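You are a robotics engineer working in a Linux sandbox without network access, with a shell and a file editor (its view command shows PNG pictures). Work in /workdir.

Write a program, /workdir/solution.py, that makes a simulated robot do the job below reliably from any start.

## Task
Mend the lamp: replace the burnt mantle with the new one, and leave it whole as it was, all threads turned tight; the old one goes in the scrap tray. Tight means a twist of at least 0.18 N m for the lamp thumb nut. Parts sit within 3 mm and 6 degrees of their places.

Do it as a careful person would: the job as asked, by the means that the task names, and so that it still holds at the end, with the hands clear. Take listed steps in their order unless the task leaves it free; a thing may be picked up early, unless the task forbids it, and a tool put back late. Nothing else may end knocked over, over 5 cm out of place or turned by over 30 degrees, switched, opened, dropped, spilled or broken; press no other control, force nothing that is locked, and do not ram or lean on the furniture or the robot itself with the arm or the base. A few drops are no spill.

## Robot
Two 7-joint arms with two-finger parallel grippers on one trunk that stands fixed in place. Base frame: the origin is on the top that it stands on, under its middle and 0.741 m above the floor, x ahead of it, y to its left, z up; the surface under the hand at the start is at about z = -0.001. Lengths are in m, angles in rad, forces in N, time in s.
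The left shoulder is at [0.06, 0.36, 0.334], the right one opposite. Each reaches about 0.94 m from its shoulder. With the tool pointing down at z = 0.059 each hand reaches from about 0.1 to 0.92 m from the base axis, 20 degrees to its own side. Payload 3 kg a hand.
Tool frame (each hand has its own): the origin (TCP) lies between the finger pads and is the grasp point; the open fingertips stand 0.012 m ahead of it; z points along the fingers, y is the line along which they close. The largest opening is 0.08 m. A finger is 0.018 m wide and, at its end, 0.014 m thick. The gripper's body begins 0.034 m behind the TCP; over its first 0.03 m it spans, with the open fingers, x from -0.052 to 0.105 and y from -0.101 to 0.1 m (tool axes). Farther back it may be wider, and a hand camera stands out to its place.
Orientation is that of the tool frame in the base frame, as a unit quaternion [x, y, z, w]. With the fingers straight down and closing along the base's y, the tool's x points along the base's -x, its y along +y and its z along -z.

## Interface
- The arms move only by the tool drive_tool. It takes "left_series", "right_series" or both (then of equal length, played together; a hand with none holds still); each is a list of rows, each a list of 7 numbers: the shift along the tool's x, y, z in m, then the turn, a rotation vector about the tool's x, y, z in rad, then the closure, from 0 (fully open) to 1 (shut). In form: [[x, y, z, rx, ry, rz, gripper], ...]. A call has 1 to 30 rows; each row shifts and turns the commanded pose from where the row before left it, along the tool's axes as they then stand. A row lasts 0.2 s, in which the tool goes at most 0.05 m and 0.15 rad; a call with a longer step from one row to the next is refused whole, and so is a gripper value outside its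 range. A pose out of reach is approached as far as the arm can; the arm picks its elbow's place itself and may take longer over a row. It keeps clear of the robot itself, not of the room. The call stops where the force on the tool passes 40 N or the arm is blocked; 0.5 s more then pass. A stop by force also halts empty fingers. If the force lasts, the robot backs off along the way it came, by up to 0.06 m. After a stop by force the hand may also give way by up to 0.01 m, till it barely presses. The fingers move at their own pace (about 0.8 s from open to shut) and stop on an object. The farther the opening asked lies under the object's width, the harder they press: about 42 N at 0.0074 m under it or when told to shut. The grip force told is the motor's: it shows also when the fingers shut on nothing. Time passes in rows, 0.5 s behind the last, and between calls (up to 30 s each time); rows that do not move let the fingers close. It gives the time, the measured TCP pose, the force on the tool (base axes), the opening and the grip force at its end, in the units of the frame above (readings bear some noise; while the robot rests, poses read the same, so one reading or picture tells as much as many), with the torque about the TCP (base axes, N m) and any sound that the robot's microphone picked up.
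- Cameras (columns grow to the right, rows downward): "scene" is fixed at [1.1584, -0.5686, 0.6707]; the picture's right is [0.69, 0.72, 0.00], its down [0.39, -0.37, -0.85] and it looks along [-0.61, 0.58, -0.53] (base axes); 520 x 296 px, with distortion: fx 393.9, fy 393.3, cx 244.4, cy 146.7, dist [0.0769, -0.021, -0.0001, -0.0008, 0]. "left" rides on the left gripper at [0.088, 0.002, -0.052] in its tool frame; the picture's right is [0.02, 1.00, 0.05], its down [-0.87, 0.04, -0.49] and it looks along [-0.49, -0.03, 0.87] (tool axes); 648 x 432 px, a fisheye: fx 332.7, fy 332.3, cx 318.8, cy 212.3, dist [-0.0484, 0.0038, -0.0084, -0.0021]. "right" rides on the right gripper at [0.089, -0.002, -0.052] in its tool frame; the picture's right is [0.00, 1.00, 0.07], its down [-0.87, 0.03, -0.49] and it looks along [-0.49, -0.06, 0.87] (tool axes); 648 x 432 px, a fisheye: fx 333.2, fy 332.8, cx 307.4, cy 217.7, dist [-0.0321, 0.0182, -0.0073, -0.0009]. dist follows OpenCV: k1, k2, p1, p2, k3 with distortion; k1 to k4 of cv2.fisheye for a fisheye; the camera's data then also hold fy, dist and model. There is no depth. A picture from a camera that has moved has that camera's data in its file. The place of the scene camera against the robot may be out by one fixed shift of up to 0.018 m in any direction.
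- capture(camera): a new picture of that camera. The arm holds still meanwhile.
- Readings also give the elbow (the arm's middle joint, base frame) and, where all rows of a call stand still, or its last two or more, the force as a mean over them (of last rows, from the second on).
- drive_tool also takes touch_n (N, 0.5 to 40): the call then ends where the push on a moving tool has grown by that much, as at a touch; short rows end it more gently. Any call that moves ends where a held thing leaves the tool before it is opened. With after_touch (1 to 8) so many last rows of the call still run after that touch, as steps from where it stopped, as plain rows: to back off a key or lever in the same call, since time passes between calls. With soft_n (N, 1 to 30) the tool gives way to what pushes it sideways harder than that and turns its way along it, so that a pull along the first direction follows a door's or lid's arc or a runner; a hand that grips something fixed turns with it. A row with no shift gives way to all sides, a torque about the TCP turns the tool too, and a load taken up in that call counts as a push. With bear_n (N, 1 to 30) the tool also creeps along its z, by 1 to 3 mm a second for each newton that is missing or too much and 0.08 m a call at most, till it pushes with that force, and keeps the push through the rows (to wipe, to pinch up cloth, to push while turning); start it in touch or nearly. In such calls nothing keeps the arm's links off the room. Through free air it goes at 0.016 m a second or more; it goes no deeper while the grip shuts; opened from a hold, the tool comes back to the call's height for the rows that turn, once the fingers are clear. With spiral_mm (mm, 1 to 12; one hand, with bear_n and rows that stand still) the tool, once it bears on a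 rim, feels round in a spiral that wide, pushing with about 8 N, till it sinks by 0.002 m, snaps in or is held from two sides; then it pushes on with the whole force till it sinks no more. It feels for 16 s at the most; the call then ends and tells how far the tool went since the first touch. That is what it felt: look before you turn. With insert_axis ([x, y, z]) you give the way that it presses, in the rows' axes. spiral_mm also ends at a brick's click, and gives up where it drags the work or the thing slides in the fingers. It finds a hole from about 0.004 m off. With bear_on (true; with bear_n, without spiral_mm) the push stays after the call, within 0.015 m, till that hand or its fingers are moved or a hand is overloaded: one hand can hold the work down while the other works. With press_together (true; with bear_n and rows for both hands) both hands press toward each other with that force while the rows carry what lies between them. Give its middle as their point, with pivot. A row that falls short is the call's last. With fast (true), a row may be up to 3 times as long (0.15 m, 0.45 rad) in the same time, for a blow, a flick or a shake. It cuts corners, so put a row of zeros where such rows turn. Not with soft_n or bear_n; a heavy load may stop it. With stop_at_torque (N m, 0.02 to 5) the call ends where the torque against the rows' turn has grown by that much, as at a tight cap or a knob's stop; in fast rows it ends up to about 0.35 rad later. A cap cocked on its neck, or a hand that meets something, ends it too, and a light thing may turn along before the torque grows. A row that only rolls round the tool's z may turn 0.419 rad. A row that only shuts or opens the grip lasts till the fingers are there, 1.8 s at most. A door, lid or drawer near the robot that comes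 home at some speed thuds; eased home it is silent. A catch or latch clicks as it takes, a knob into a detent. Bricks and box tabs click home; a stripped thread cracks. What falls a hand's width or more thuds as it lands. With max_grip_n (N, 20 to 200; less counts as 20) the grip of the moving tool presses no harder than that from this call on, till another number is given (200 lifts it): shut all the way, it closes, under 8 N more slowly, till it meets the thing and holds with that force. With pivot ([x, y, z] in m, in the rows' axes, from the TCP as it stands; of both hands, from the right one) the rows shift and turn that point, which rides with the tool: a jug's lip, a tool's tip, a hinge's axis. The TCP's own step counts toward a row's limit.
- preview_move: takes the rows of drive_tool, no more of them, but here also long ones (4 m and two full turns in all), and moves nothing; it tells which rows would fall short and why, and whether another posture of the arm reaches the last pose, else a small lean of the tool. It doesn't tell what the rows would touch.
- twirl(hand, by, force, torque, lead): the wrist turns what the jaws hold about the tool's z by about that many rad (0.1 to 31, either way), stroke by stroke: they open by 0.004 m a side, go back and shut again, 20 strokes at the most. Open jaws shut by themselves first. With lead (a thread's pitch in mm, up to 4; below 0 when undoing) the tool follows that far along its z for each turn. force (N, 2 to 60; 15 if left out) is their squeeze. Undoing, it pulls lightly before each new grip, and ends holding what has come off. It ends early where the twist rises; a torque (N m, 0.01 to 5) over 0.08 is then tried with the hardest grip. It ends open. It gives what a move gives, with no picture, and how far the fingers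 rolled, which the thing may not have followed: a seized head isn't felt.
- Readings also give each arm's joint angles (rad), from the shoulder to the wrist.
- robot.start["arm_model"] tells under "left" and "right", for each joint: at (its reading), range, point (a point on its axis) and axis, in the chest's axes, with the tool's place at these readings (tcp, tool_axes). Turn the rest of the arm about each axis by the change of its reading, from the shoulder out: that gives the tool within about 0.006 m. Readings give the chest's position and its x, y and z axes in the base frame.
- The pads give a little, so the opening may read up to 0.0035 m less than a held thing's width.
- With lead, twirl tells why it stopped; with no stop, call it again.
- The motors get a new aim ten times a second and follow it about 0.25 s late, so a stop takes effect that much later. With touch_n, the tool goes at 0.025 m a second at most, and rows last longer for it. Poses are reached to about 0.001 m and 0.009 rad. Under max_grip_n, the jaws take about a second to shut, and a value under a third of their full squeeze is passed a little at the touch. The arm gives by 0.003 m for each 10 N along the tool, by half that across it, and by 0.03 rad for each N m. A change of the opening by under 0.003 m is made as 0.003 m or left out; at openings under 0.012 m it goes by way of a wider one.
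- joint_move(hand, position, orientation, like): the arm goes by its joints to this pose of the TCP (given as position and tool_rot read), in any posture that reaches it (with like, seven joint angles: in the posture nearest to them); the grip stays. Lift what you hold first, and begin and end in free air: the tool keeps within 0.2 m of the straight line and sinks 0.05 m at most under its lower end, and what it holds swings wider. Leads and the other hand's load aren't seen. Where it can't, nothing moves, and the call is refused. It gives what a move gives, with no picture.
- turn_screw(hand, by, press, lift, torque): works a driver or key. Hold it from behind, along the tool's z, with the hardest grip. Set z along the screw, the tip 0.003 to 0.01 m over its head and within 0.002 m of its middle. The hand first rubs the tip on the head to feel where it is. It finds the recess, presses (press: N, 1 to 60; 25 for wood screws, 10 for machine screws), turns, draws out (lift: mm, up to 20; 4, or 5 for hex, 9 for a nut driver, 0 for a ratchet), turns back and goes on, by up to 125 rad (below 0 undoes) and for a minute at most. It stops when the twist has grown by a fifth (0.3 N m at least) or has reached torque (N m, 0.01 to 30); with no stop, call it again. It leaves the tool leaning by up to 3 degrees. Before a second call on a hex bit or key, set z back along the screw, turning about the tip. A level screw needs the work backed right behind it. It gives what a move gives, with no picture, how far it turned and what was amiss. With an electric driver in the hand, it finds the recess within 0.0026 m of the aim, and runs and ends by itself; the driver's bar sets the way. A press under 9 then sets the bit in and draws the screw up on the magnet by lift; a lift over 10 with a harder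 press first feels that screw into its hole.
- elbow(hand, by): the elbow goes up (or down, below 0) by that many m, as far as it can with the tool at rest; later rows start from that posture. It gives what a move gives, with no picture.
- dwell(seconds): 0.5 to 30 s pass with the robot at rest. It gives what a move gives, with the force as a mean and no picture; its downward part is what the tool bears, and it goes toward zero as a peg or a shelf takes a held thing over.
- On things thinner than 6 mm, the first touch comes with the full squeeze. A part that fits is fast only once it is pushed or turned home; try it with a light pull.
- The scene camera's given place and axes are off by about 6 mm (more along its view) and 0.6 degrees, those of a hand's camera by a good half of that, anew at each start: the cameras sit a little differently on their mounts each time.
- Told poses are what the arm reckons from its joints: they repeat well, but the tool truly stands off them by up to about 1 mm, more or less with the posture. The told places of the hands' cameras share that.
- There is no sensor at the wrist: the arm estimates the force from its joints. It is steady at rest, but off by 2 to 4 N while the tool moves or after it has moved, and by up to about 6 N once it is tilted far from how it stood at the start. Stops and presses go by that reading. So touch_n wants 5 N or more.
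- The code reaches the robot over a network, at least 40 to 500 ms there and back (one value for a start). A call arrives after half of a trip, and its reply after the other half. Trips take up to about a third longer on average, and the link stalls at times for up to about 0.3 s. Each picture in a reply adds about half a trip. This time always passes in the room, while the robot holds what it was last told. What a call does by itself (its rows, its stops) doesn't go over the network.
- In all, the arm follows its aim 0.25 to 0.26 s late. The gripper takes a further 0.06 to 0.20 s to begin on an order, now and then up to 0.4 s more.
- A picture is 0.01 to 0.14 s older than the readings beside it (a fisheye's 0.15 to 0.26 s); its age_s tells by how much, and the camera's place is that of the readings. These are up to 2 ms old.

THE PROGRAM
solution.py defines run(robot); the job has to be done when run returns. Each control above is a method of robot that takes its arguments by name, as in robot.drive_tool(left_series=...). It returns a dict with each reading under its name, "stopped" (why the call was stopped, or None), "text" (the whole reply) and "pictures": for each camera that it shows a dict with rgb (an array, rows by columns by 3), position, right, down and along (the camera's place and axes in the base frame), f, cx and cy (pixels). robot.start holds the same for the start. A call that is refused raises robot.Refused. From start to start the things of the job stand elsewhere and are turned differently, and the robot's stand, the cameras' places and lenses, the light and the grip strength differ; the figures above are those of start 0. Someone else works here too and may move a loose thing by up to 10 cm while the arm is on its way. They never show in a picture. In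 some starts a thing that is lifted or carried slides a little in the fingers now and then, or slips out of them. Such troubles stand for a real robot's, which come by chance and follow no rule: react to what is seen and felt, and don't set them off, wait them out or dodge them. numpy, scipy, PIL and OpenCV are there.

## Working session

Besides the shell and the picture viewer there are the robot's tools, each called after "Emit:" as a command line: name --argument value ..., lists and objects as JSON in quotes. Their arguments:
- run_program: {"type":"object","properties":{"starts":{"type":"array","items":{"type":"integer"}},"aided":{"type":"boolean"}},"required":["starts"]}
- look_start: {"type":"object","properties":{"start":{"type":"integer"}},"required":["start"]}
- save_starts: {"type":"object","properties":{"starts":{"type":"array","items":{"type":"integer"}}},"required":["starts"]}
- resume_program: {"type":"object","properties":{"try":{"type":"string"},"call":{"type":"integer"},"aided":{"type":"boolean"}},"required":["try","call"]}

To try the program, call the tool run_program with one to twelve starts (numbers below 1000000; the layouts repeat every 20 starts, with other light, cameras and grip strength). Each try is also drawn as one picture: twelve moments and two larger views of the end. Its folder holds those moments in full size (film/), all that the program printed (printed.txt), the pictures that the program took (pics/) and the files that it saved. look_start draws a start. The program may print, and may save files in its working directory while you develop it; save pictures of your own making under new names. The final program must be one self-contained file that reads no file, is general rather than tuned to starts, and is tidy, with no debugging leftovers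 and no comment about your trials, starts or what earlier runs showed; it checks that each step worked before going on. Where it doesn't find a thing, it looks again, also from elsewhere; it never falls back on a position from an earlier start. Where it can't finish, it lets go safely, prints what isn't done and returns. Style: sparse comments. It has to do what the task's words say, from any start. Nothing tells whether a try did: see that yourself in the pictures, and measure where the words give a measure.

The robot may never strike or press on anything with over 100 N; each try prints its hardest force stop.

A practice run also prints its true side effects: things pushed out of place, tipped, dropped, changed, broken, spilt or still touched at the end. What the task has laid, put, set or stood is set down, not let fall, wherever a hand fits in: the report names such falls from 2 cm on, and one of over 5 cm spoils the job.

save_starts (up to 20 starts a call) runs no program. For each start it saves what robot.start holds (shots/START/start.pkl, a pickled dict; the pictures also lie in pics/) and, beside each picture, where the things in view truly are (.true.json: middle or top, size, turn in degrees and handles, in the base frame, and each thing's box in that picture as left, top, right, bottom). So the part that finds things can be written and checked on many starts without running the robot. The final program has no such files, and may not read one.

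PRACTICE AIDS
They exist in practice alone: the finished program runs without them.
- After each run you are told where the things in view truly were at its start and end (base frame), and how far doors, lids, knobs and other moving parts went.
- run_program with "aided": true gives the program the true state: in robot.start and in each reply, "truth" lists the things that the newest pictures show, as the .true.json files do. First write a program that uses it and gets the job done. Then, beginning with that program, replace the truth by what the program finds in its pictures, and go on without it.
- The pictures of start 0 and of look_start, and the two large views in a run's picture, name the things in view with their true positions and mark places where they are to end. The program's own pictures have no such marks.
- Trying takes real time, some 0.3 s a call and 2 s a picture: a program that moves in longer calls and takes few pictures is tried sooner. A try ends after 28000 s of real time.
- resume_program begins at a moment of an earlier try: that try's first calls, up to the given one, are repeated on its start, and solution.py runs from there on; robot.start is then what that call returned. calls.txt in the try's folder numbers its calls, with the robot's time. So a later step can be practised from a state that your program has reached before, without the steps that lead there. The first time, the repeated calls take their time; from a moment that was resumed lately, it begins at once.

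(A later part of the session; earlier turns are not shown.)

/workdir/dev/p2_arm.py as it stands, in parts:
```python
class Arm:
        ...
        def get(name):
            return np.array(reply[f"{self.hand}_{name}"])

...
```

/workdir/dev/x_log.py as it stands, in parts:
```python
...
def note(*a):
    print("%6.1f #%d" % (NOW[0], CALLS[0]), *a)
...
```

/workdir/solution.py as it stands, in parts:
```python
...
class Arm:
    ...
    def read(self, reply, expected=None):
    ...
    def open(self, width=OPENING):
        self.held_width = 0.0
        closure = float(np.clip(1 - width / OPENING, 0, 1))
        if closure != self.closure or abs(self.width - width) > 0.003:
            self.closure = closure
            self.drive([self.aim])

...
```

```bash
cd /workdir/dev && python3 - <<'E'
s=open('p0_head.py').read().rstrip('\n'); open('p0_head.py','w').write(s+'\n')
E
cat p[0-9]_*.py | grep -v '# DEV$' > ../solution.py && cd .. && python3 -m py_compile solution.py && rm -rf __pycache__ && wc solution.py && grep -c "note(" solution.py; grep -nE "pickle|[^.]open\(|truth|DEV" solution.py; awk 'length>120' solution.py; sed -n 56,68p solution.py; tail -16 solution.py; md5sum solution.py
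```

```text
 1775  9130 81032 solution.py
0
301:    def open(self, width=OPENING):

def shortfall(value, wanted, scale):
    return (np.maximum(wanted - value, 0) / scale) ** 2


def at_height(point, z):
    return np.array([point[0], point[1], z])


# ---------------------------------------------------------------- motion

class Pose:
    """A tool pose. The yaw is not wrapped, so it also tells how the wrist is wound."""
                self.touch_down(self.lowered(arm.aim), 0.0035)
        arm.open(arm.width + 0.02)
        arm.move(arm.aim.raised(np.clip(0.4 - arm.aim.p[2], 0, 0.15)), step=0.02)


def run(robot):
    job = Job(robot)
    steps = job.steps()
    try:
        while steps:
            steps[0][1]()
            steps.pop(0)
    except Exception as why:
        print(f"Stopped: {why}. Not done: {', '.join(name for name, _ in steps)}.")
    finally:
        job.withdraw()
983da8694e6bfe2811f35e36c7b04d2f  solution.py
```

Emit:
run_program --starts '[1000,1001,1002,1003,1004,1005,1006,1007,1008,1009]'

```text
start 1000: the program ran to its end; ended at 754 s after 444 calls; force stops 0; side effects: none; picture: runs/054_start1000/film.png
truly, at the start (base frame, m): paraffin lamp middle [0.543, 0.052, 0.09], turned 66.0 degrees; new mantle middle [0.633, -0.098, 0.019], turned -12.0 degrees; lamp globe middle [0.54, 0.045, 0.111], turned 66.0 degrees; lamp hood middle [0.54, 0.045, 0.156], turned 66.0 degrees; lamp thumb nut middle [0.54, 0.045, 0.179], turned 66.0 degrees; burnt mantle middle [0.54, 0.045, 0.112], turned 66.0 degrees; scrap top [0.836, 0.051, 0.002], turned -8.0 degrees; leaflet middle [0.518, 0.32, 0.141], turned 0.0 degrees
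truly, at the end (base frame, m): paraffin lamp middle [0.543, 0.053, 0.09], turned 67.0 degrees; new mantle middle [0.54, 0.046, 0.112], turned -24.0 degrees; lamp globe middle [0.54, 0.046, 0.111], turned 49.0 degrees; lamp hood middle [0.54, 0.045, 0.156], turned 86.0 degrees; lamp thumb nut middle [0.54, 0.046, 0.179], turned 110.0 degrees; burnt mantle middle [0.821, 0.047, 0.023], turned 57.0 degrees; scrap top [0.836, 0.051, 0.002], turned -8.0 degrees; leaflet middle [0.518, 0.32, 0.141], turned 0.0 degrees

start 1001: the program ran to its end; ended at 590 s after 409 calls; force stops 0; side effects: none; picture: runs/054_start1001/film.png
truly, at the start (base frame, m): paraffin lamp middle [0.462, -0.045, 0.1], turned 136.0 degrees; new mantle middle [0.596, -0.027, 0.022], turned 108.0 degrees; lamp globe middle [0.468, -0.051, 0.122], turned 136.0 degrees; lamp hood middle [0.468, -0.051, 0.171], turned 136.0 degrees; lamp thumb nut middle [0.468, -0.051, 0.197], turned -2.0 degrees; burnt mantle middle [0.468, -0.051, 0.123], turned 136.0 degrees; scrap top [0.205, -0.068, 0.004], turned 160.0 degrees; leaflet middle [0.429, -0.332, 0.127], turned 170.0 degrees
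truly, at the end (base frame, m): paraffin lamp middle [0.467, -0.042, 0.1], turned 125.0 degrees; new mantle middle [0.472, -0.049, 0.123], turned 61.0 degrees; lamp globe middle [0.472, -0.05, 0.122], turned 171.0 degrees; lamp hood middle [0.473, -0.05, 0.171], turned 138.0 degrees; lamp thumb nut middle [0.472, -0.05, 0.196], turned 3.0 degrees; burnt mantle middle [0.194, -0.053, 0.026], turned 127.0 degrees; scrap top [0.205, -0.068, 0.004], turned 160.0 degrees; leaflet middle [0.429, -0.332, 0.127], turned 170.0 degrees

start 1002: the program ran to its end; ended at 622 s after 410 calls; force stops 0; side effects: none; picture: runs/054_start1002/film.png
truly, at the start (base frame, m): paraffin lamp middle [0.468, 0.099, 0.096], turned -178.0 degrees; new mantle middle [0.73, -0.014, 0.02], turned 75.0 degrees; lamp globe middle [0.477, 0.099, 0.118], turned -178.0 degrees; lamp hood middle [0.477, 0.099, 0.166], turned -178.0 degrees; lamp thumb nut middle [0.477, 0.099, 0.191], turned -178.0 degrees; burnt mantle middle [0.477, 0.099, 0.119], turned -178.0 degrees; scrap top [0.287, -0.048, 0.001], turned 177.0 degrees; leaflet middle [0.57, -0.214, 0.133], turned -180.0 degrees
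truly, at the end (base frame, m): paraffin lamp middle [0.469, 0.098, 0.096], turned -177.0 degrees; new mantle middle [0.478, 0.098, 0.119], turned 14.0 degrees; lamp globe middle [0.478, 0.098, 0.118], turned -177.0 degrees; lamp hood middle [0.477, 0.098, 0.166], turned -100.0 degrees; lamp thumb nut middle [0.478, 0.098, 0.191], turned 27.0 degrees; burnt mantle middle [0.276, -0.035, 0.023], turned -158.0 degrees; scrap top [0.287, -0.048, 0.001], turned 177.0 degrees; leaflet middle [0.57, -0.214, 0.133], turned -180.0 degrees; scrap tray middle [0.287, -0.048, 0.011], turned 177.0 degrees

start 1003: the program ran to its end; ended at 716 s after 423 calls; force stops 0; side effects: none; picture: runs/054_start1003/film.png
truly, at the start (base frame, m): paraffin lamp middle [0.392, -0.011, 0.095], turned 176.0 degrees; new mantle middle [0.613, 0.069, 0.014], turned -168.0 degrees; lamp globe middle [0.401, -0.011, 0.119], turned 176.0 degrees; lamp hood middle [0.401, -0.011, 0.17], turned 176.0 degrees; lamp thumb nut middle [0.401, -0.011, 0.198], turned 0.0 degrees; burnt mantle middle [0.401, -0.011, 0.12], turned 176.0 degrees; scrap top [0.144, -0.029, -0.006], turned 129.0 degrees; leaflet middle [0.431, -0.354, 0.126], turned 138.0 degrees
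truly, at the end (base frame, m): paraffin lamp middle [0.392, -0.011, 0.095], turned 175.0 degrees; new mantle middle [0.402, -0.012, 0.12], turned 137.0 degrees; lamp globe middle [0.401, -0.012, 0.119], turned -178.0 degrees; lamp hood middle [0.402, -0.012, 0.17], turned 172.0 degrees; lamp thumb nut middle [0.401, -0.012, 0.196], turned -7.0 degrees; burnt mantle middle [0.137, -0.013, 0.018], turned 165.0 degrees; scrap top [0.144, -0.029, -0.006], turned 129.0 degrees

start 1004: the program ran to its end; ended at 730 s after 387 calls; force stops 0; side effects: none; picture: runs/054_start1004/film.png
truly, at the start (base frame, m): paraffin lamp middle [0.509, -0.01, 0.085], turned 50.0 degrees; new mantle middle [0.336, -0.075, 0.014], turned 2.0 degrees; lamp globe middle [0.504, -0.016, 0.106], turned 50.0 degrees; lamp hood middle [0.504, -0.016, 0.151], turned 50.0 degrees; lamp thumb nut middle [0.504, -0.016, 0.174], turned 50.0 degrees; burnt mantle middle [0.504, -0.016, 0.107], turned 50.0 degrees; scrap top [0.714, 0.15, -0.003], turned 10.0 degrees; leaflet middle [0.384, 0.313, 0.135], turned 27.0 degrees; scrap tray middle [0.714, 0.15, 0.006], turned 10.0 degrees
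truly, at the end (base frame, m): paraffin lamp middle [0.51, -0.009, 0.085], turned 55.0 degrees; new mantle middle [0.505, -0.016, 0.107], turned 17.0 degrees; lamp globe middle [0.505, -0.016, 0.106], turned 46.0 degrees; lamp hood middle [0.505, -0.016, 0.151], turned -5.0 degrees; lamp thumb nut middle [0.505, -0.016, 0.174], turned -123.0 degrees; burnt mantle middle [0.718, 0.159, 0.017], turned 132.0 degrees; scrap top [0.714, 0.15, -0.003], turned 10.0 degrees; leaflet middle [0.384, 0.313, 0.135], turned 27.0 degrees; scrap tray middle [0.714, 0.15, 0.006], turned 10.0 degrees

start 1005: the program ran to its end; ended at 600 s after 359 calls; force stops 0; side effects: none; picture: runs/054_start1005/film.png
truly, at the start (base frame, m): paraffin lamp middle [0.567, -0.095, 0.102], turned -9.0 degrees; new mantle middle [0.48, -0.238, 0.021], turned -19.0 degrees; lamp globe middle [0.557, -0.094, 0.126], turned -9.0 degrees; lamp hood middle [0.557, -0.094, 0.177], turned -9.0 degrees; lamp thumb nut middle [0.557, -0.094, 0.204], turned -171.0 degrees; burnt mantle middle [0.557, -0.094, 0.127], turned -9.0 degrees; scrap top [0.756, 0.087, 0.001], turned 5.0 degrees; leaflet middle [0.386, 0.168, 0.123], turned 26.0 degrees
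truly, at the end (base frame, m): paraffin lamp middle [0.567, -0.095, 0.102], turned -9.0 degrees; new mantle middle [0.557, -0.094, 0.127], turned 15.0 degrees; lamp globe middle [0.558, -0.094, 0.126], turned -9.0 degrees; lamp hood middle [0.558, -0.094, 0.177], turned -15.0 degrees; lamp thumb nut middle [0.557, -0.094, 0.203], turned -156.0 degrees; burnt mantle middle [0.762, 0.098, 0.024], turned 34.0 degrees; scrap top [0.757, 0.087, 0.001], turned 5.0 degrees; leaflet middle [0.386, 0.168, 0.123], turned 26.0 degrees

start 1006: the program ran to its end; ended at 682 s after 388 calls; force stops 0; side effects: none; picture: runs/054_start1006/film.png
truly, at the start (base frame, m): paraffin lamp middle [0.374, 0.032, 0.091], turned 114.0 degrees; new mantle middle [0.654, -0.037, 0.015], turned -120.0 degrees; lamp globe middle [0.378, 0.024, 0.114], turned 114.0 degrees; lamp hood middle [0.378, 0.024, 0.162], turned 114.0 degrees; lamp thumb nut middle [0.378, 0.024, 0.188], turned -51.0 degrees; burnt mantle middle [0.378, 0.024, 0.115], turned 114.0 degrees; scrap top [0.146, -0.045, -0.003], turned 172.0 degrees; leaflet middle [0.444, -0.293, 0.135], turned 178.0 degrees
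truly, at the end (base frame, m): paraffin lamp middle [0.373, 0.032, 0.091], turned 116.0 degrees; lamp globe middle [0.377, 0.023, 0.114], turned -99.0 degrees; lamp hood middle [0.378, 0.023, 0.161], turned 105.0 degrees; lamp thumb nut middle [0.377, 0.024, 0.186], turned 175.0 degrees; burnt mantle middle [0.15, -0.054, 0.019], turned 18.0 degrees; scrap top [0.146, -0.045, -0.003], turned 172.0 degrees; leaflet middle [0.444, -0.293, 0.135], turned 178.0 degrees; scrap tray middle [0.146, -0.045, 0.006], turned 172.0 degrees

start 1007: the program ran to its end; ended at 650 s after 394 calls; force stops 0; side effects: none; picture: runs/054_start1007/film.png
truly, at the start (base frame, m): paraffin lamp middle [0.499, -0.076, 0.101], turned -159.0 degrees; new mantle middle [0.627, 0.108, 0.021], turned 90.0 degrees; lamp globe middle [0.508, -0.073, 0.124], turned -159.0 degrees; lamp hood middle [0.508, -0.073, 0.174], turned -159.0 degrees; lamp thumb nut middle [0.508, -0.073, 0.2], turned -159.0 degrees; burnt mantle middle [0.508, -0.073, 0.125], turned -159.0 degrees; scrap top [0.325, -0.034, 0.001], turned -179.0 degrees; leaflet middle [0.637, -0.29, 0.134], turned 174.0 degrees
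truly, at the end (base frame, m): paraffin lamp middle [0.498, -0.077, 0.101], turned -164.0 degrees; new mantle middle [0.508, -0.074, 0.125], turned -172.0 degrees; lamp globe middle [0.507, -0.074, 0.124], turned -90.0 degrees; lamp hood middle [0.507, -0.075, 0.174], turned 149.0 degrees; lamp thumb nut middle [0.508, -0.074, 0.2], turned 86.0 degrees; burnt mantle middle [0.316, -0.022, 0.024], turned -116.0 degrees; scrap top [0.325, -0.034, 0.001], turned -179.0 degrees; leaflet middle [0.637, -0.29, 0.134], turned 174.0 degrees; scrap tray middle [0.325, -0.034, 0.011], turned -179.0 degrees

start 1008: the program ran to its end; ended at 600 s after 351 calls; force stops 0; side effects: none; picture: runs/054_start1008/film.png
truly, at the start (base frame, m): paraffin lamp middle [0.43, -0.091, 0.094], turned 152.0 degrees; new mantle middle [0.55, -0.083, 0.016], turned -137.0 degrees; lamp globe middle [0.438, -0.095, 0.117], turned 152.0 degrees; lamp hood middle [0.438, -0.095, 0.165], turned 152.0 degrees; lamp thumb nut middle [0.438, -0.095, 0.191], turned -10.0 degrees; burnt mantle middle [0.438, -0.095, 0.118], turned 152.0 degrees; scrap top [0.212, -0.024, -0.003], turned 147.0 degrees; leaflet middle [0.455, -0.325, 0.135], turned 174.0 degrees
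truly, at the end (base frame, m): paraffin lamp middle [0.429, -0.09, 0.094], turned 149.0 degrees; new mantle middle [0.438, -0.095, 0.118], turned -101.0 degrees; lamp globe middle [0.438, -0.094, 0.117], turned 75.0 degrees; lamp hood middle [0.438, -0.095, 0.165], turned -138.0 degrees; lamp thumb nut middle [0.437, -0.095, 0.19], turned 175.0 degrees; burnt mantle middle [0.219, -0.025, 0.02], turned 89.0 degrees; scrap top [0.212, -0.024, -0.003], turned 147.0 degrees; leaflet middle [0.455, -0.325, 0.135], turned 174.0 degrees; scrap tray middle [0.212, -0.024, 0.007], turned 147.0 degrees

start 1009: the program ran to its end; ended at 625 s after 423 calls; force stops 0; side effects: none; picture: runs/054_start1009/film.png
truly, at the start (base frame, m): paraffin lamp middle [0.588, -0.048, 0.1], turned -141.0 degrees; new mantle middle [0.679, 0.136, 0.019], turned -26.0 degrees; lamp globe middle [0.596, -0.042, 0.123], turned -141.0 degrees; lamp hood middle [0.596, -0.042, 0.173], turned -141.0 degrees; lamp thumb nut middle [0.596, -0.042, 0.201], turned 22.0 degrees; burnt mantle middle [0.596, -0.042, 0.124], turned -141.0 degrees; scrap top [0.301, -0.038, 0.0], turned 169.0 degrees; leaflet middle [0.572, -0.306, 0.129], turned 170.0 degrees
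truly, at the end (base frame, m): paraffin lamp middle [0.591, -0.048, 0.1], turned -158.0 degrees; new mantle middle [0.6, -0.045, 0.124], turned -55.0 degrees; lamp globe middle [0.6, -0.045, 0.123], turned 23.0 degrees; lamp hood middle [0.6, -0.045, 0.173], turned -175.0 degrees; lamp thumb nut middle [0.6, -0.044, 0.199], turned 32.0 degrees; burnt mantle middle [0.29, -0.023, 0.023], turned -129.0 degrees; scrap top [0.301, -0.038, 0.0], turned 169.0 degrees; leaflet middle [0.572, -0.306, 0.129], turned 170.0 degrees
```

```bash
cd /workdir && wc -c runs/054_*/printed.txt; head -5 runs/054_start1000/calls.txt | cut -c1-250; grep -n "^223 \|^ *223" runs/053_start812/calls.txt | cut -c1-300; grep -iE "left the tool|thud|crack" runs/054_*/calls.txt | cut -c1-200; ls runs/054_start1006/pics | tail -4
```

```text
0 runs/054_start1000/printed.txt
0 runs/054_start1001/printed.txt
0 runs/054_start1002/printed.txt
0 runs/054_start1003/printed.txt
0 runs/054_start1004/printed.txt
0 runs/054_start1005/printed.txt
0 runs/054_start1006/printed.txt
0 runs/054_start1007/printed.txt
0 runs/054_start1008/printed.txt
0 runs/054_start1009/printed.txt
0 total
1 0.5 s capture
2 1.2 s capture
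3 1.8 s capture
4 5.7 s drive_tool
5 9.4 s drive_tool
223:223 368.7 s joint_move
428_left.json
428_left.png
431_left.json
431_left.png
```

View /workdir/runs/054_start1006/film.png

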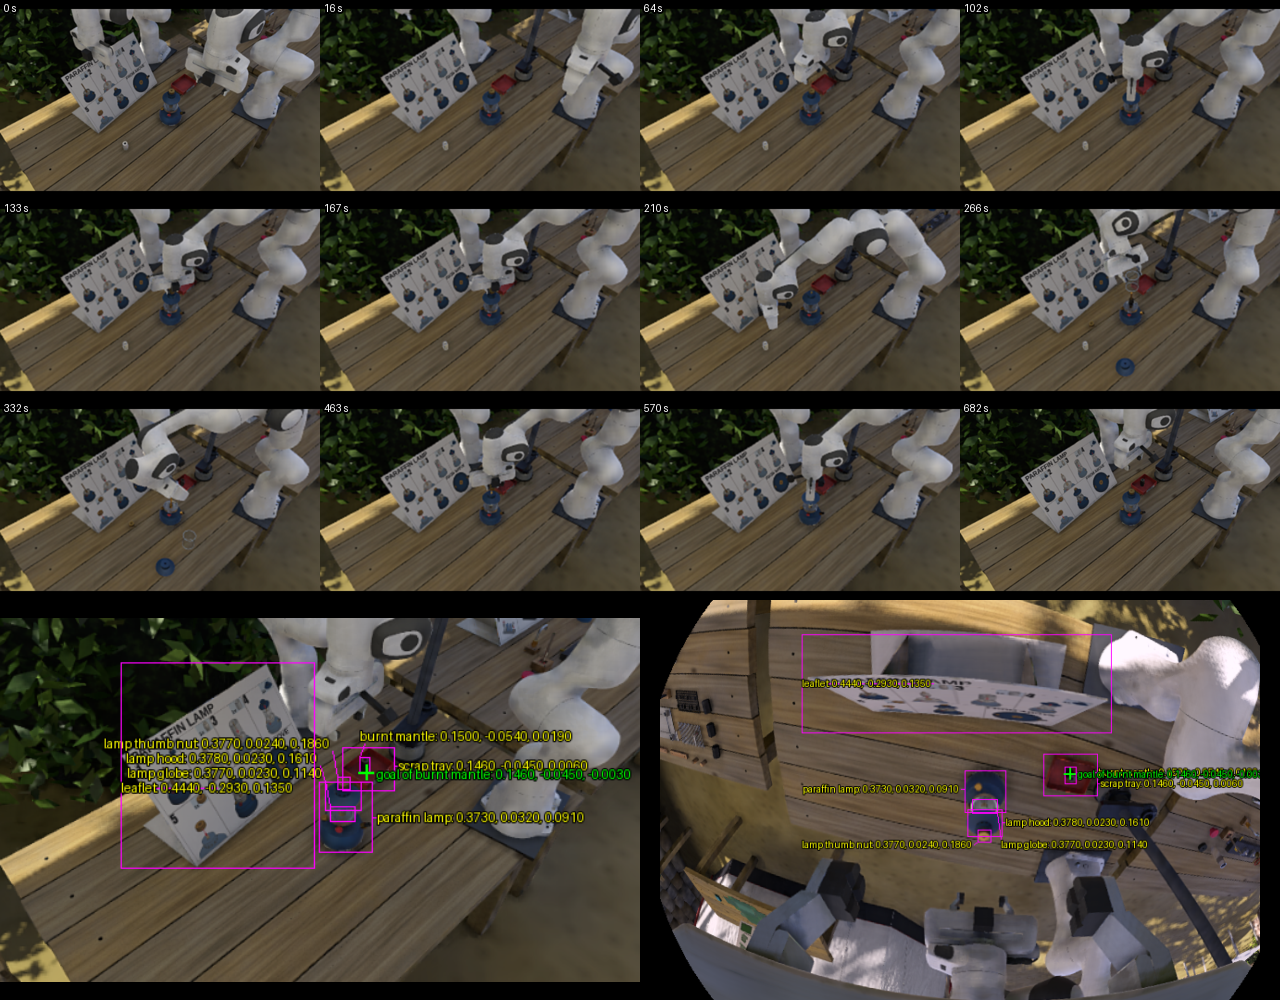

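Emit:
run_program --starts '[1010,1011,1012,1013,1014,1015,1016,1017,1018,1019]'

```text
start 1010: the program ran to its end; ended at 684 s after 400 calls; force stops 0; side effects: none; picture: runs/055_start1010/film.png
truly, at the start (base frame, m): paraffin lamp middle [0.284, 0.257, 0.086], turned -144.0 degrees; new mantle middle [0.302, 0.143, 0.014], turned -25.0 degrees; lamp globe middle [0.291, 0.262, 0.107], turned -144.0 degrees; lamp hood middle [0.291, 0.262, 0.153], turned -144.0 degrees; lamp thumb nut middle [0.291, 0.262, 0.177], turned -2.0 degrees; burnt mantle middle [0.291, 0.262, 0.108], turned -144.0 degrees; scrap top [0.386, -0.049, -0.003], turned -94.0 degrees; leaflet middle [0.566, 0.192, 0.13], turned -66.0 degrees
truly, at the end (base frame, m): paraffin lamp middle [0.285, 0.258, 0.086], turned -146.0 degrees; new mantle middle [0.292, 0.262, 0.108], turned 40.0 degrees; lamp globe middle [0.293, 0.263, 0.107], turned -145.0 degrees; lamp hood middle [0.293, 0.263, 0.153], turned -111.0 degrees; lamp thumb nut middle [0.292, 0.263, 0.176], turned -172.0 degrees; burnt mantle middle [0.386, -0.044, 0.017], turned -129.0 degrees; scrap top [0.386, -0.049, -0.003], turned -94.0 degrees; leaflet middle [0.566, 0.192, 0.13], turned -66.0 degrees

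start 1011: the program ran to its end; ended at 582 s after 355 calls; force stops 0; side effects: none; picture: runs/055_start1011/film.png
truly, at the start (base frame, m): paraffin lamp middle [0.501, -0.102, 0.103], turned 44.0 degrees; new mantle middle [0.479, 0.016, 0.021], turned -82.0 degrees; lamp globe middle [0.494, -0.109, 0.127], turned 44.0 degrees; lamp hood middle [0.494, -0.109, 0.178], turned 44.0 degrees; lamp thumb nut middle [0.494, -0.109, 0.204], turned 44.0 degrees; burnt mantle middle [0.494, -0.109, 0.128], turned 44.0 degrees; scrap top [0.765, 0.158, 0.001], turned 28.0 degrees; leaflet middle [0.39, 0.222, 0.137], turned 17.0 degrees
truly, at the end (base frame, m): paraffin lamp middle [0.501, -0.102, 0.103], turned 42.0 degrees; new mantle middle [0.494, -0.108, 0.128], turned -103.0 degrees; lamp globe middle [0.494, -0.109, 0.127], turned -144.0 degrees; lamp hood middle [0.493, -0.108, 0.178], turned 50.0 degrees; lamp thumb nut middle [0.493, -0.108, 0.204], turned 32.0 degrees; burnt mantle middle [0.761, 0.151, 0.025], turned 74.0 degrees; scrap top [0.765, 0.158, 0.001], turned 28.0 degrees

start 1012: the program ran to its end; ended at 544 s after 356 calls; force stops 0; side effects: none; picture: runs/055_start1012/film.png
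truly, at the start (base frame, m): paraffin lamp middle [0.471, -0.046, 0.099], turned -139.0 degrees; new mantle middle [0.688, -0.056, 0.019], turned 32.0 degrees; lamp globe middle [0.478, -0.04, 0.123], turned -139.0 degrees; lamp hood middle [0.478, -0.04, 0.173], turned -139.0 degrees; lamp thumb nut middle [0.478, -0.04, 0.199], turned 178.0 degrees; burnt mantle middle [0.478, -0.04, 0.124], turned -139.0 degrees; scrap top [0.214, -0.083, 0.0], turned 169.0 degrees; leaflet middle [0.532, -0.359, 0.139], turned 153.0 degrees
truly, at the end (base frame, m): paraffin lamp middle [0.471, -0.046, 0.099], turned -144.0 degrees; new mantle middle [0.479, -0.04, 0.124], turned -25.0 degrees; lamp globe middle [0.478, -0.041, 0.123], turned -102.0 degrees; lamp hood middle [0.479, -0.04, 0.173], turned -145.0 degrees; lamp thumb nut middle [0.479, -0.04, 0.198], turned -155.0 degrees; burnt mantle middle [0.204, -0.069, 0.023], turned -148.0 degrees; scrap top [0.214, -0.083, 0.0], turned 169.0 degrees; leaflet middle [0.532, -0.359, 0.139], turned 153.0 degrees

start 1013: the program ran to its end; ended at 662 s after 415 calls; force stops 0; side effects: none; picture: runs/055_start1013/film.png
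truly, at the start (base frame, m): paraffin lamp middle [0.515, 0.009, 0.103], turned -23.0 degrees; new mantle middle [0.33, 0.025, 0.022], turned -41.0 degrees; lamp globe middle [0.506, 0.012, 0.127], turned -23.0 degrees; lamp hood middle [0.506, 0.012, 0.178], turned -23.0 degrees; lamp thumb nut middle [0.506, 0.012, 0.204], turned -23.0 degrees; burnt mantle middle [0.506, 0.012, 0.128], turned -23.0 degrees; scrap top [0.758, 0.12, 0.002], turned 23.0 degrees; leaflet middle [0.481, 0.337, 0.132], turned 12.0 degrees
truly, at the end (base frame, m): paraffin lamp middle [0.514, 0.008, 0.103], turned -24.0 degrees; lamp globe middle [0.506, 0.012, 0.127], turned -143.0 degrees; lamp hood middle [0.506, 0.011, 0.178], turned -50.0 degrees; lamp thumb nut middle [0.505, 0.011, 0.204], turned 120.0 degrees; burnt mantle middle [0.757, 0.131, 0.025], turned 146.0 degrees; scrap top [0.758, 0.12, 0.002], turned 23.0 degrees; leaflet middle [0.481, 0.337, 0.132], turned 12.0 degrees

start 1014: the program ran to its end; ended at 706 s after 404 calls; force stops 0; side effects: none; picture: runs/055_start1014/film.png
truly, at the start (base frame, m): paraffin lamp middle [0.588, -0.045, 0.091], turned -43.0 degrees; new mantle middle [0.433, -0.139, 0.018], turned 73.0 degrees; lamp globe middle [0.581, -0.039, 0.112], turned -43.0 degrees; lamp hood middle [0.581, -0.039, 0.158], turned -43.0 degrees; lamp thumb nut middle [0.581, -0.039, 0.183], turned -130.0 degrees; burnt mantle middle [0.581, -0.039, 0.113], turned -43.0 degrees; scrap top [0.801, 0.065, 0.001], turned 8.0 degrees; leaflet middle [0.462, 0.23, 0.133], turned 8.0 degrees
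truly, at the end (base frame, m): paraffin lamp middle [0.588, -0.045, 0.091], turned -41.0 degrees; new mantle middle [0.581, -0.04, 0.113], turned 92.0 degrees; lamp globe middle [0.581, -0.04, 0.112], turned 163.0 degrees; lamp hood middle [0.582, -0.039, 0.158], turned 17.0 degrees; lamp thumb nut middle [0.581, -0.039, 0.181], turned 176.0 degrees; burnt mantle middle [0.793, 0.066, 0.022], turned -100.0 degrees; scrap top [0.801, 0.065, 0.001], turned 8.0 degrees; leaflet middle [0.462, 0.23, 0.133], turned 8.0 degrees; scrap tray middle [0.801, 0.065, 0.011], turned 8.0 degrees

start 1015: the program ran to its end; ended at 648 s after 395 calls; force stops 0; side effects: none; picture: runs/055_start1015/film.png
truly, at the start (base frame, m): paraffin lamp middle [0.608, 0.087, 0.091], turned 53.0 degrees; new mantle middle [0.515, -0.105, 0.019], turned 113.0 degrees; lamp globe middle [0.603, 0.081, 0.112], turned 53.0 degrees; lamp hood middle [0.603, 0.081, 0.156], turned 53.0 degrees; lamp thumb nut middle [0.603, 0.081, 0.179], turned 53.0 degrees; burnt mantle middle [0.603, 0.081, 0.113], turned 53.0 degrees; scrap top [0.796, 0.093, 0.003], turned 4.0 degrees; leaflet middle [0.559, 0.288, 0.13], turned 12.0 degrees
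truly, at the end (base frame, m): paraffin lamp middle [0.607, 0.086, 0.091], turned 53.0 degrees; new mantle middle [0.602, 0.079, 0.113], turned 135.0 degrees; lamp globe middle [0.602, 0.08, 0.112], turned 39.0 degrees; lamp hood middle [0.602, 0.08, 0.156], turned -9.0 degrees; lamp thumb nut middle [0.602, 0.08, 0.179], turned -115.0 degrees; burnt mantle middle [0.808, 0.098, 0.023], turned -128.0 degrees; scrap top [0.796, 0.093, 0.003], turned 4.0 degrees; leaflet middle [0.559, 0.288, 0.13], turned 12.0 degrees; scrap tray middle [0.796, 0.093, 0.012], turned 4.0 degrees

start 1016: the program ran to its end; ended at 590 s after 365 calls; force stops 0; side effects: none; picture: runs/055_start1016/film.png
truly, at the start (base frame, m): paraffin lamp middle [0.562, -0.139, 0.101], turned -25.0 degrees; new mantle middle [0.403, -0.169, 0.019], turned -141.0 degrees; lamp globe middle [0.553, -0.135, 0.125], turned -25.0 degrees; lamp hood middle [0.553, -0.135, 0.176], turned -25.0 degrees; lamp thumb nut middle [0.553, -0.135, 0.203], turned 71.0 degrees; burnt mantle middle [0.553, -0.135, 0.126], turned -25.0 degrees; scrap top [0.777, 0.15, 0.0], turned 1.0 degrees; leaflet middle [0.455, 0.186, 0.126], turned 8.0 degrees
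truly, at the end (base frame, m): paraffin lamp middle [0.564, -0.14, 0.101], turned -27.0 degrees; new mantle middle [0.555, -0.136, 0.126], turned -131.0 degrees; lamp globe middle [0.555, -0.136, 0.125], turned -36.0 degrees; lamp hood middle [0.555, -0.136, 0.176], turned 132.0 degrees; lamp thumb nut middle [0.555, -0.135, 0.203], turned -178.0 degrees; burnt mantle middle [0.791, 0.152, 0.013], turned -112.0 degrees; scrap top [0.777, 0.15, 0.0], turned 1.0 degrees; leaflet middle [0.455, 0.186, 0.126], turned 8.0 degrees

start 1017: the program ran to its end; ended at 667 s after 417 calls; force stops 0; side effects: none; picture: runs/055_start1017/film.png
truly, at the start (base frame, m): paraffin lamp middle [0.659, -0.111, 0.098], turned -2.0 degrees; new mantle middle [0.462, -0.179, 0.018], turned -64.0 degrees; lamp globe middle [0.65, -0.111, 0.121], turned -2.0 degrees; lamp hood middle [0.65, -0.111, 0.171], turned -2.0 degrees; lamp thumb nut middle [0.65, -0.111, 0.197], turned 80.0 degrees; burnt mantle middle [0.65, -0.111, 0.122], turned -2.0 degrees; scrap top [0.855, 0.069, -0.001], turned 13.0 degrees; leaflet middle [0.525, 0.136, 0.135], turned -3.0 degrees
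truly, at the end (base frame, m): paraffin lamp middle [0.659, -0.112, 0.098], turned -4.0 degrees; new mantle middle [0.65, -0.111, 0.122], turned -42.0 degrees; lamp globe middle [0.651, -0.111, 0.121], turned -47.0 degrees; lamp hood middle [0.65, -0.111, 0.171], turned 39.0 degrees; lamp thumb nut middle [0.65, -0.111, 0.197], turned -133.0 degrees; burnt mantle middle [0.886, 0.076, 0.012], turned 61.0 degrees; scrap top [0.85, 0.066, -0.001], turned 13.0 degrees; leaflet middle [0.52, 0.136, 0.135], turned -3.0 degrees

start 1018: the program ran to its end; ended at 799 s after 388 calls; force stops 0; side effects: none; picture: runs/055_start1018/film.png
truly, at the start (base frame, m): paraffin lamp middle [0.496, -0.072, 0.097], turned 44.0 degrees; new mantle middle [0.246, -0.192, 0.016], turned 75.0 degrees; lamp globe middle [0.489, -0.078, 0.121], turned 44.0 degrees; lamp hood middle [0.489, -0.078, 0.172], turned 44.0 degrees; lamp thumb nut middle [0.489, -0.078, 0.198], turned 44.0 degrees; burnt mantle middle [0.489, -0.078, 0.122], turned 44.0 degrees; scrap top [0.729, 0.048, -0.004], turned -3.0 degrees; leaflet middle [0.498, 0.269, 0.134], turned 6.0 degrees; scrap tray middle [0.729, 0.048, 0.006], turned -3.0 degrees
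truly, at the end (base frame, m): paraffin lamp middle [0.496, -0.072, 0.097], turned 44.0 degrees; new mantle middle [0.49, -0.078, 0.122], turned 125.0 degrees; lamp globe middle [0.49, -0.079, 0.121], turned 86.0 degrees; lamp hood middle [0.49, -0.078, 0.172], turned 26.0 degrees; lamp thumb nut middle [0.489, -0.078, 0.198], turned -109.0 degrees; burnt mantle middle [0.73, 0.052, 0.02], turned -20.0 degrees; scrap top [0.73, 0.048, -0.004], turned -3.0 degrees

start 1019: the program ran to its end; ended at 673 s after 422 calls; force stops 0; side effects: none; picture: runs/055_start1019/film.png
truly, at the start (base frame, m): paraffin lamp middle [0.188, 0.129, 0.085], turned -62.0 degrees; new mantle middle [0.067, 0.24, 0.013], turned 2.0 degrees; lamp globe middle [0.184, 0.137, 0.106], turned -62.0 degrees; lamp hood middle [0.184, 0.137, 0.151], turned -62.0 degrees; lamp thumb nut middle [0.184, 0.137, 0.175], turned -73.0 degrees; burnt mantle middle [0.184, 0.137, 0.107], turned -62.0 degrees; scrap top [0.349, -0.1, -0.004], turned -92.0 degrees; leaflet middle [0.572, 0.272, 0.122], turned -104.0 degrees
truly, at the end (base frame, m): paraffin lamp middle [0.189, 0.129, 0.085], turned -68.0 degrees; new mantle middle [0.185, 0.137, 0.107], turned -7.0 degrees; lamp globe middle [0.186, 0.138, 0.106], turned -50.0 degrees; lamp hood middle [0.186, 0.137, 0.151], turned -9.0 degrees; lamp thumb nut middle [0.186, 0.137, 0.174], turned -135.0 degrees; burnt mantle middle [0.35, -0.096, 0.017], turned -27.0 degrees; scrap top [0.349, -0.1, -0.004], turned -92.0 degrees
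```

```bash
cd /workdir && wc -c runs/055_*/printed.txt | tail -1; cat > dev/seq.py <<'E'
import glob,sys,json,numpy as np,re
for g in sys.argv[1:]:
  for d in sorted(glob.glob('/workdir/runs/%s*'%g)):
    C=[l.split()[-1] for l in open(d+'/calls.txt')]
    s=''.join({'capture':'C','preview_move':'P'}.get(c,'') for c in C)
    s=re.sub('P+','P',s)
    print(d.split('/')[-1], s.count('P'), [len(x) for x in s.split('P')])
E
python3 dev/seq.py 053_start812 053_start807 052_start713 052_start702 054 055
```

```text
0 total
053_start812 17 [7, 13, 2, 2, 2, 2, 2, 2, 2, 2, 3, 2, 3, 2, 1, 2, 3, 21]
053_start807 15 [7, 17, 2, 2, 2, 2, 2, 2, 2, 2, 3, 2, 3, 2, 3, 18]
052_start713 16 [7, 16, 2, 2, 2, 2, 2, 2, 2, 2, 8, 2, 3, 2, 2, 3, 16]
052_start702 18 [7, 15, 2, 2, 2, 2, 2, 2, 2, 2, 10, 2, 2, 3, 2, 3, 2, 3, 15]
054_start1000 15 [7, 17, 2, 2, 2, 2, 2, 2, 2, 2, 3, 2, 3, 2, 3, 24]
054_start1001 15 [7, 14, 2, 2, 2, 2, 2, 2, 2, 2, 7, 2, 3, 2, 3, 16]
054_start1002 15 [7, 15, 2, 2, 2, 2, 2, 2, 2, 2, 3, 2, 3, 2, 3, 22]
054_start1003 17 [7, 15, 2, 2, 2, 2, 2, 2, 2, 2, 3, 2, 2, 3, 2, 2, 3, 19]
054_start1004 15 [7, 15, 2, 2, 2, 2, 2, 2, 2, 2, 3, 2, 3, 2, 3, 20]
054_start1005 16 [7, 15, 2, 2, 2, 2, 2, 2, 2, 1, 2, 3, 2, 3, 2, 3, 16]
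054_start1006 15 [7, 13, 2, 2, 2, 2, 2, 2, 2, 2, 3, 2, 3, 2, 3, 21]
054_start1007 16 [7, 17, 2, 2, 2, 2, 2, 2, 2, 2, 2, 3, 2, 3, 2, 3, 17]
054_start1008 16 [7, 14, 2, 2, 2, 2, 2, 2, 2, 2, 3, 2, 3, 2, 3, 1, 16]
054_start1009 18 [7, 13, 2, 2, 2, 2, 2, 2, 2, 2, 10, 2, 2, 3, 2, 3, 2, 3, 15]
055_start1010 15 [7, 14, 2, 2, 2, 2, 2, 2, 2, 2, 8, 2, 3, 2, 3, 20]
055_start1011 15 [7, 14, 2, 2, 2, 2, 2, 2, 2, 2, 3, 2, 3, 2, 3, 20]
055_start1012 17 [7, 13, 2, 2, 2, 2, 2, 2, 2, 2, 3, 2, 3, 1, 1, 2, 3, 16]
055_start1013 17 [7, 16, 2, 2, 2, 2, 2, 2, 2, 1, 2, 4, 2, 3, 2, 3, 3, 17]
055_start1014 15 [7, 14, 2, 2, 2, 2, 2, 2, 2, 2, 6, 2, 3, 2, 3, 22]
055_start1015 15 [7, 15, 2, 2, 2, 2, 2, 2, 2, 2, 3, 2, 3, 2, 3, 22]
055_start1016 17 [7, 15, 2, 2, 2, 2, 2, 2, 2, 2, 3, 2, 3, 1, 2, 3, 3, 16]
055_start1017 15 [7, 23, 2, 2, 2, 2, 2, 2, 2, 2, 3, 2, 3, 2, 3, 20]
055_start1018 15 [7, 17, 2, 2, 2, 2, 2, 2, 2, 2, 3, 2, 3, 2, 3, 17]
055_start1019 15 [7, 22, 2, 2, 2, 2, 2, 2, 2, 2, 3, 2, 3, 2, 3, 21]
```

View /workdir/runs/055_start1017/film.png

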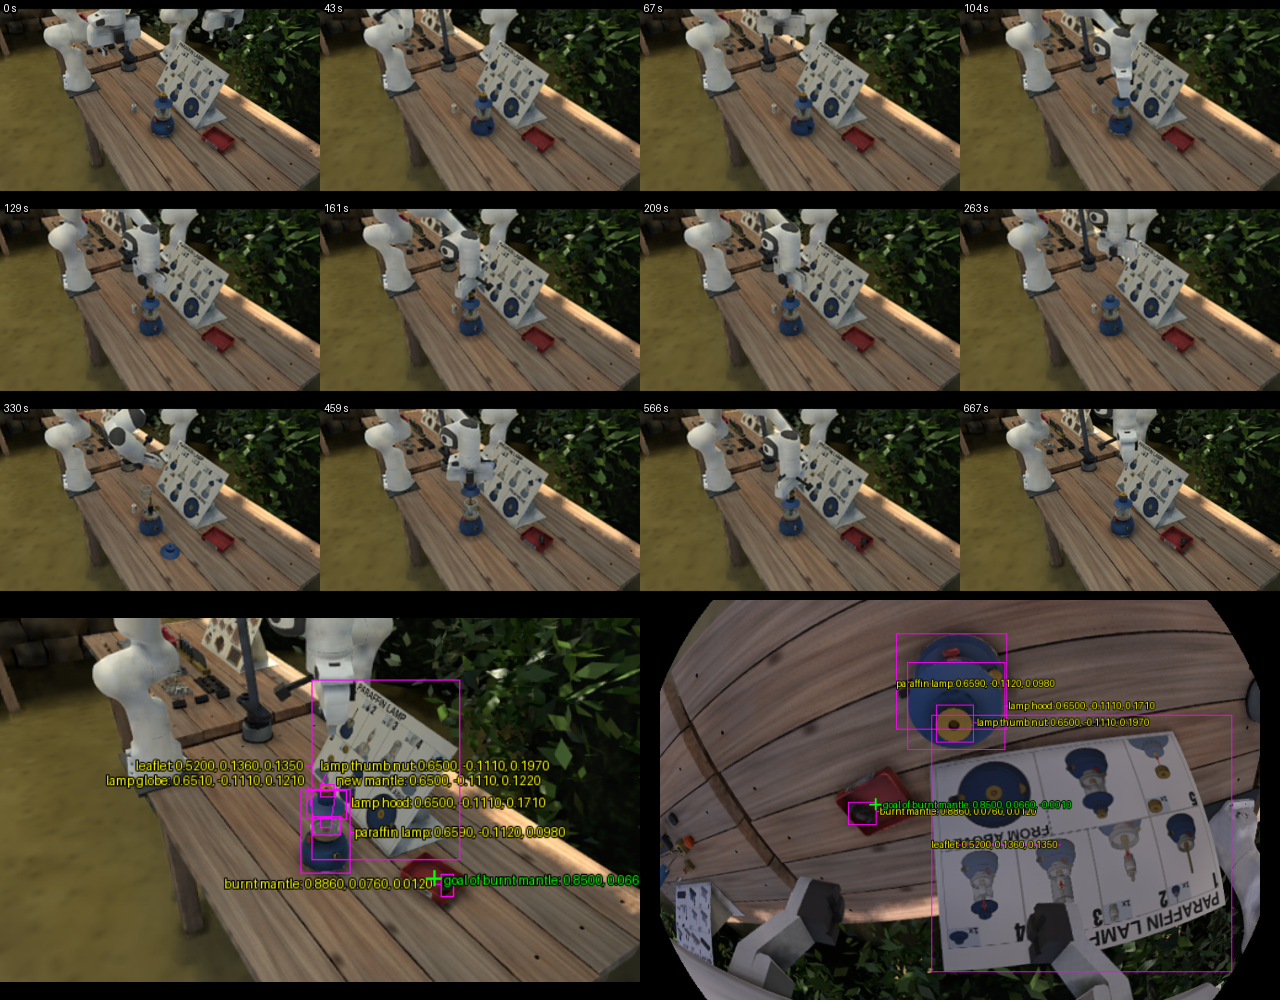

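```bash
cd /workdir && cat > dev/seq2.py <<'E'
import glob,sys,re
from PIL import Image,ImageDraw
rows=[]
for spec in sys.argv[1:]:
    run,a,n=spec.split(':'); d=glob.glob('/workdir/runs/05[4-9]_start'+run)[0]
    L=[l.split() for l in open(d+'/calls.txt')]
    pics=sorted(glob.glob(d+'/pics/*.png'))
    caps=[l for l in L if l[-1]=='capture']
    pics=pics[-len(caps):]
    p=0;last='';sel=[];k=0
    for l in L:
        if l[-1]=='preview_move':
            p+= last!='P'; last='P'
        elif l[-1]=='capture':
            last='C'
            if p>=int(a) and len(sel)<int(n): sel.append((pics[k],'%s P%d #%s %ss'%(run,p,l[0],l[1])))
            k+=1
    rows.append(sel)
W,H=270,180
im=Image.new('RGB',(W*max(map(len,rows)),H*len(rows)))
for y,r in enumerate(rows):
    for x,(f,t) in enumerate(r):
        im.paste(Image.open(f).resize((W,H)),(x*W,y*H)); ImageDraw.Draw(im).text((x*W+30,y*H+2),t,fill=(255,255,0))
im.save('/tmp/a.png')
E
python3 dev/seq2.py 1003:11:6 1003:14:6 1005:8:6 1007:9:6 1008:14:6 1012:13:6 1013:8:6 1013:15:6 1016:13:6 1016:15:6; sed -n 195,235p runs/055_start1017/calls.txt | tr '\n' ';'
```

```text
195 332.0 s capture;196 334.4 s drive_tool;197 337.0 s drive_tool;198 341.1 s drive_tool;199 341.5 s capture;200 343.1 s preview_move;201 345.4 s joint_move;202 348.2 s joint_move;203 348.7 s capture;204 350.4 s drive_tool;205 352.9 s drive_tool;206 354.2 s drive_tool;207 355.4 s drive_tool;208 355.8 s capture;209 357.2 s preview_move;210 360.2 s joint_move;211 362.4 s joint_move;212 364.6 s joint_move;213 365.1 s capture;214 366.1 s drive_tool;215 367.3 s drive_tool;216 368.1 s drive_tool;217 369.0 s drive_tool;218 369.8 s drive_tool;219 371.6 s drive_tool;220 373.1 s drive_tool;221 373.5 s capture;222 373.9 s preview_move;223 376.8 s joint_move;224 378.3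 s joint_move;225 378.7 s capture;226 380.0 s drive_tool;227 380.8 s drive_tool;228 381.6 s drive_tool;229 382.5 s drive_tool;230 389.1 s drive_tool;231 394.8 s drive_tool;232 395.3 s capture;233 396.7 s drive_tool;234 398.3 s drive_tool;235 398.8 s capture;
```

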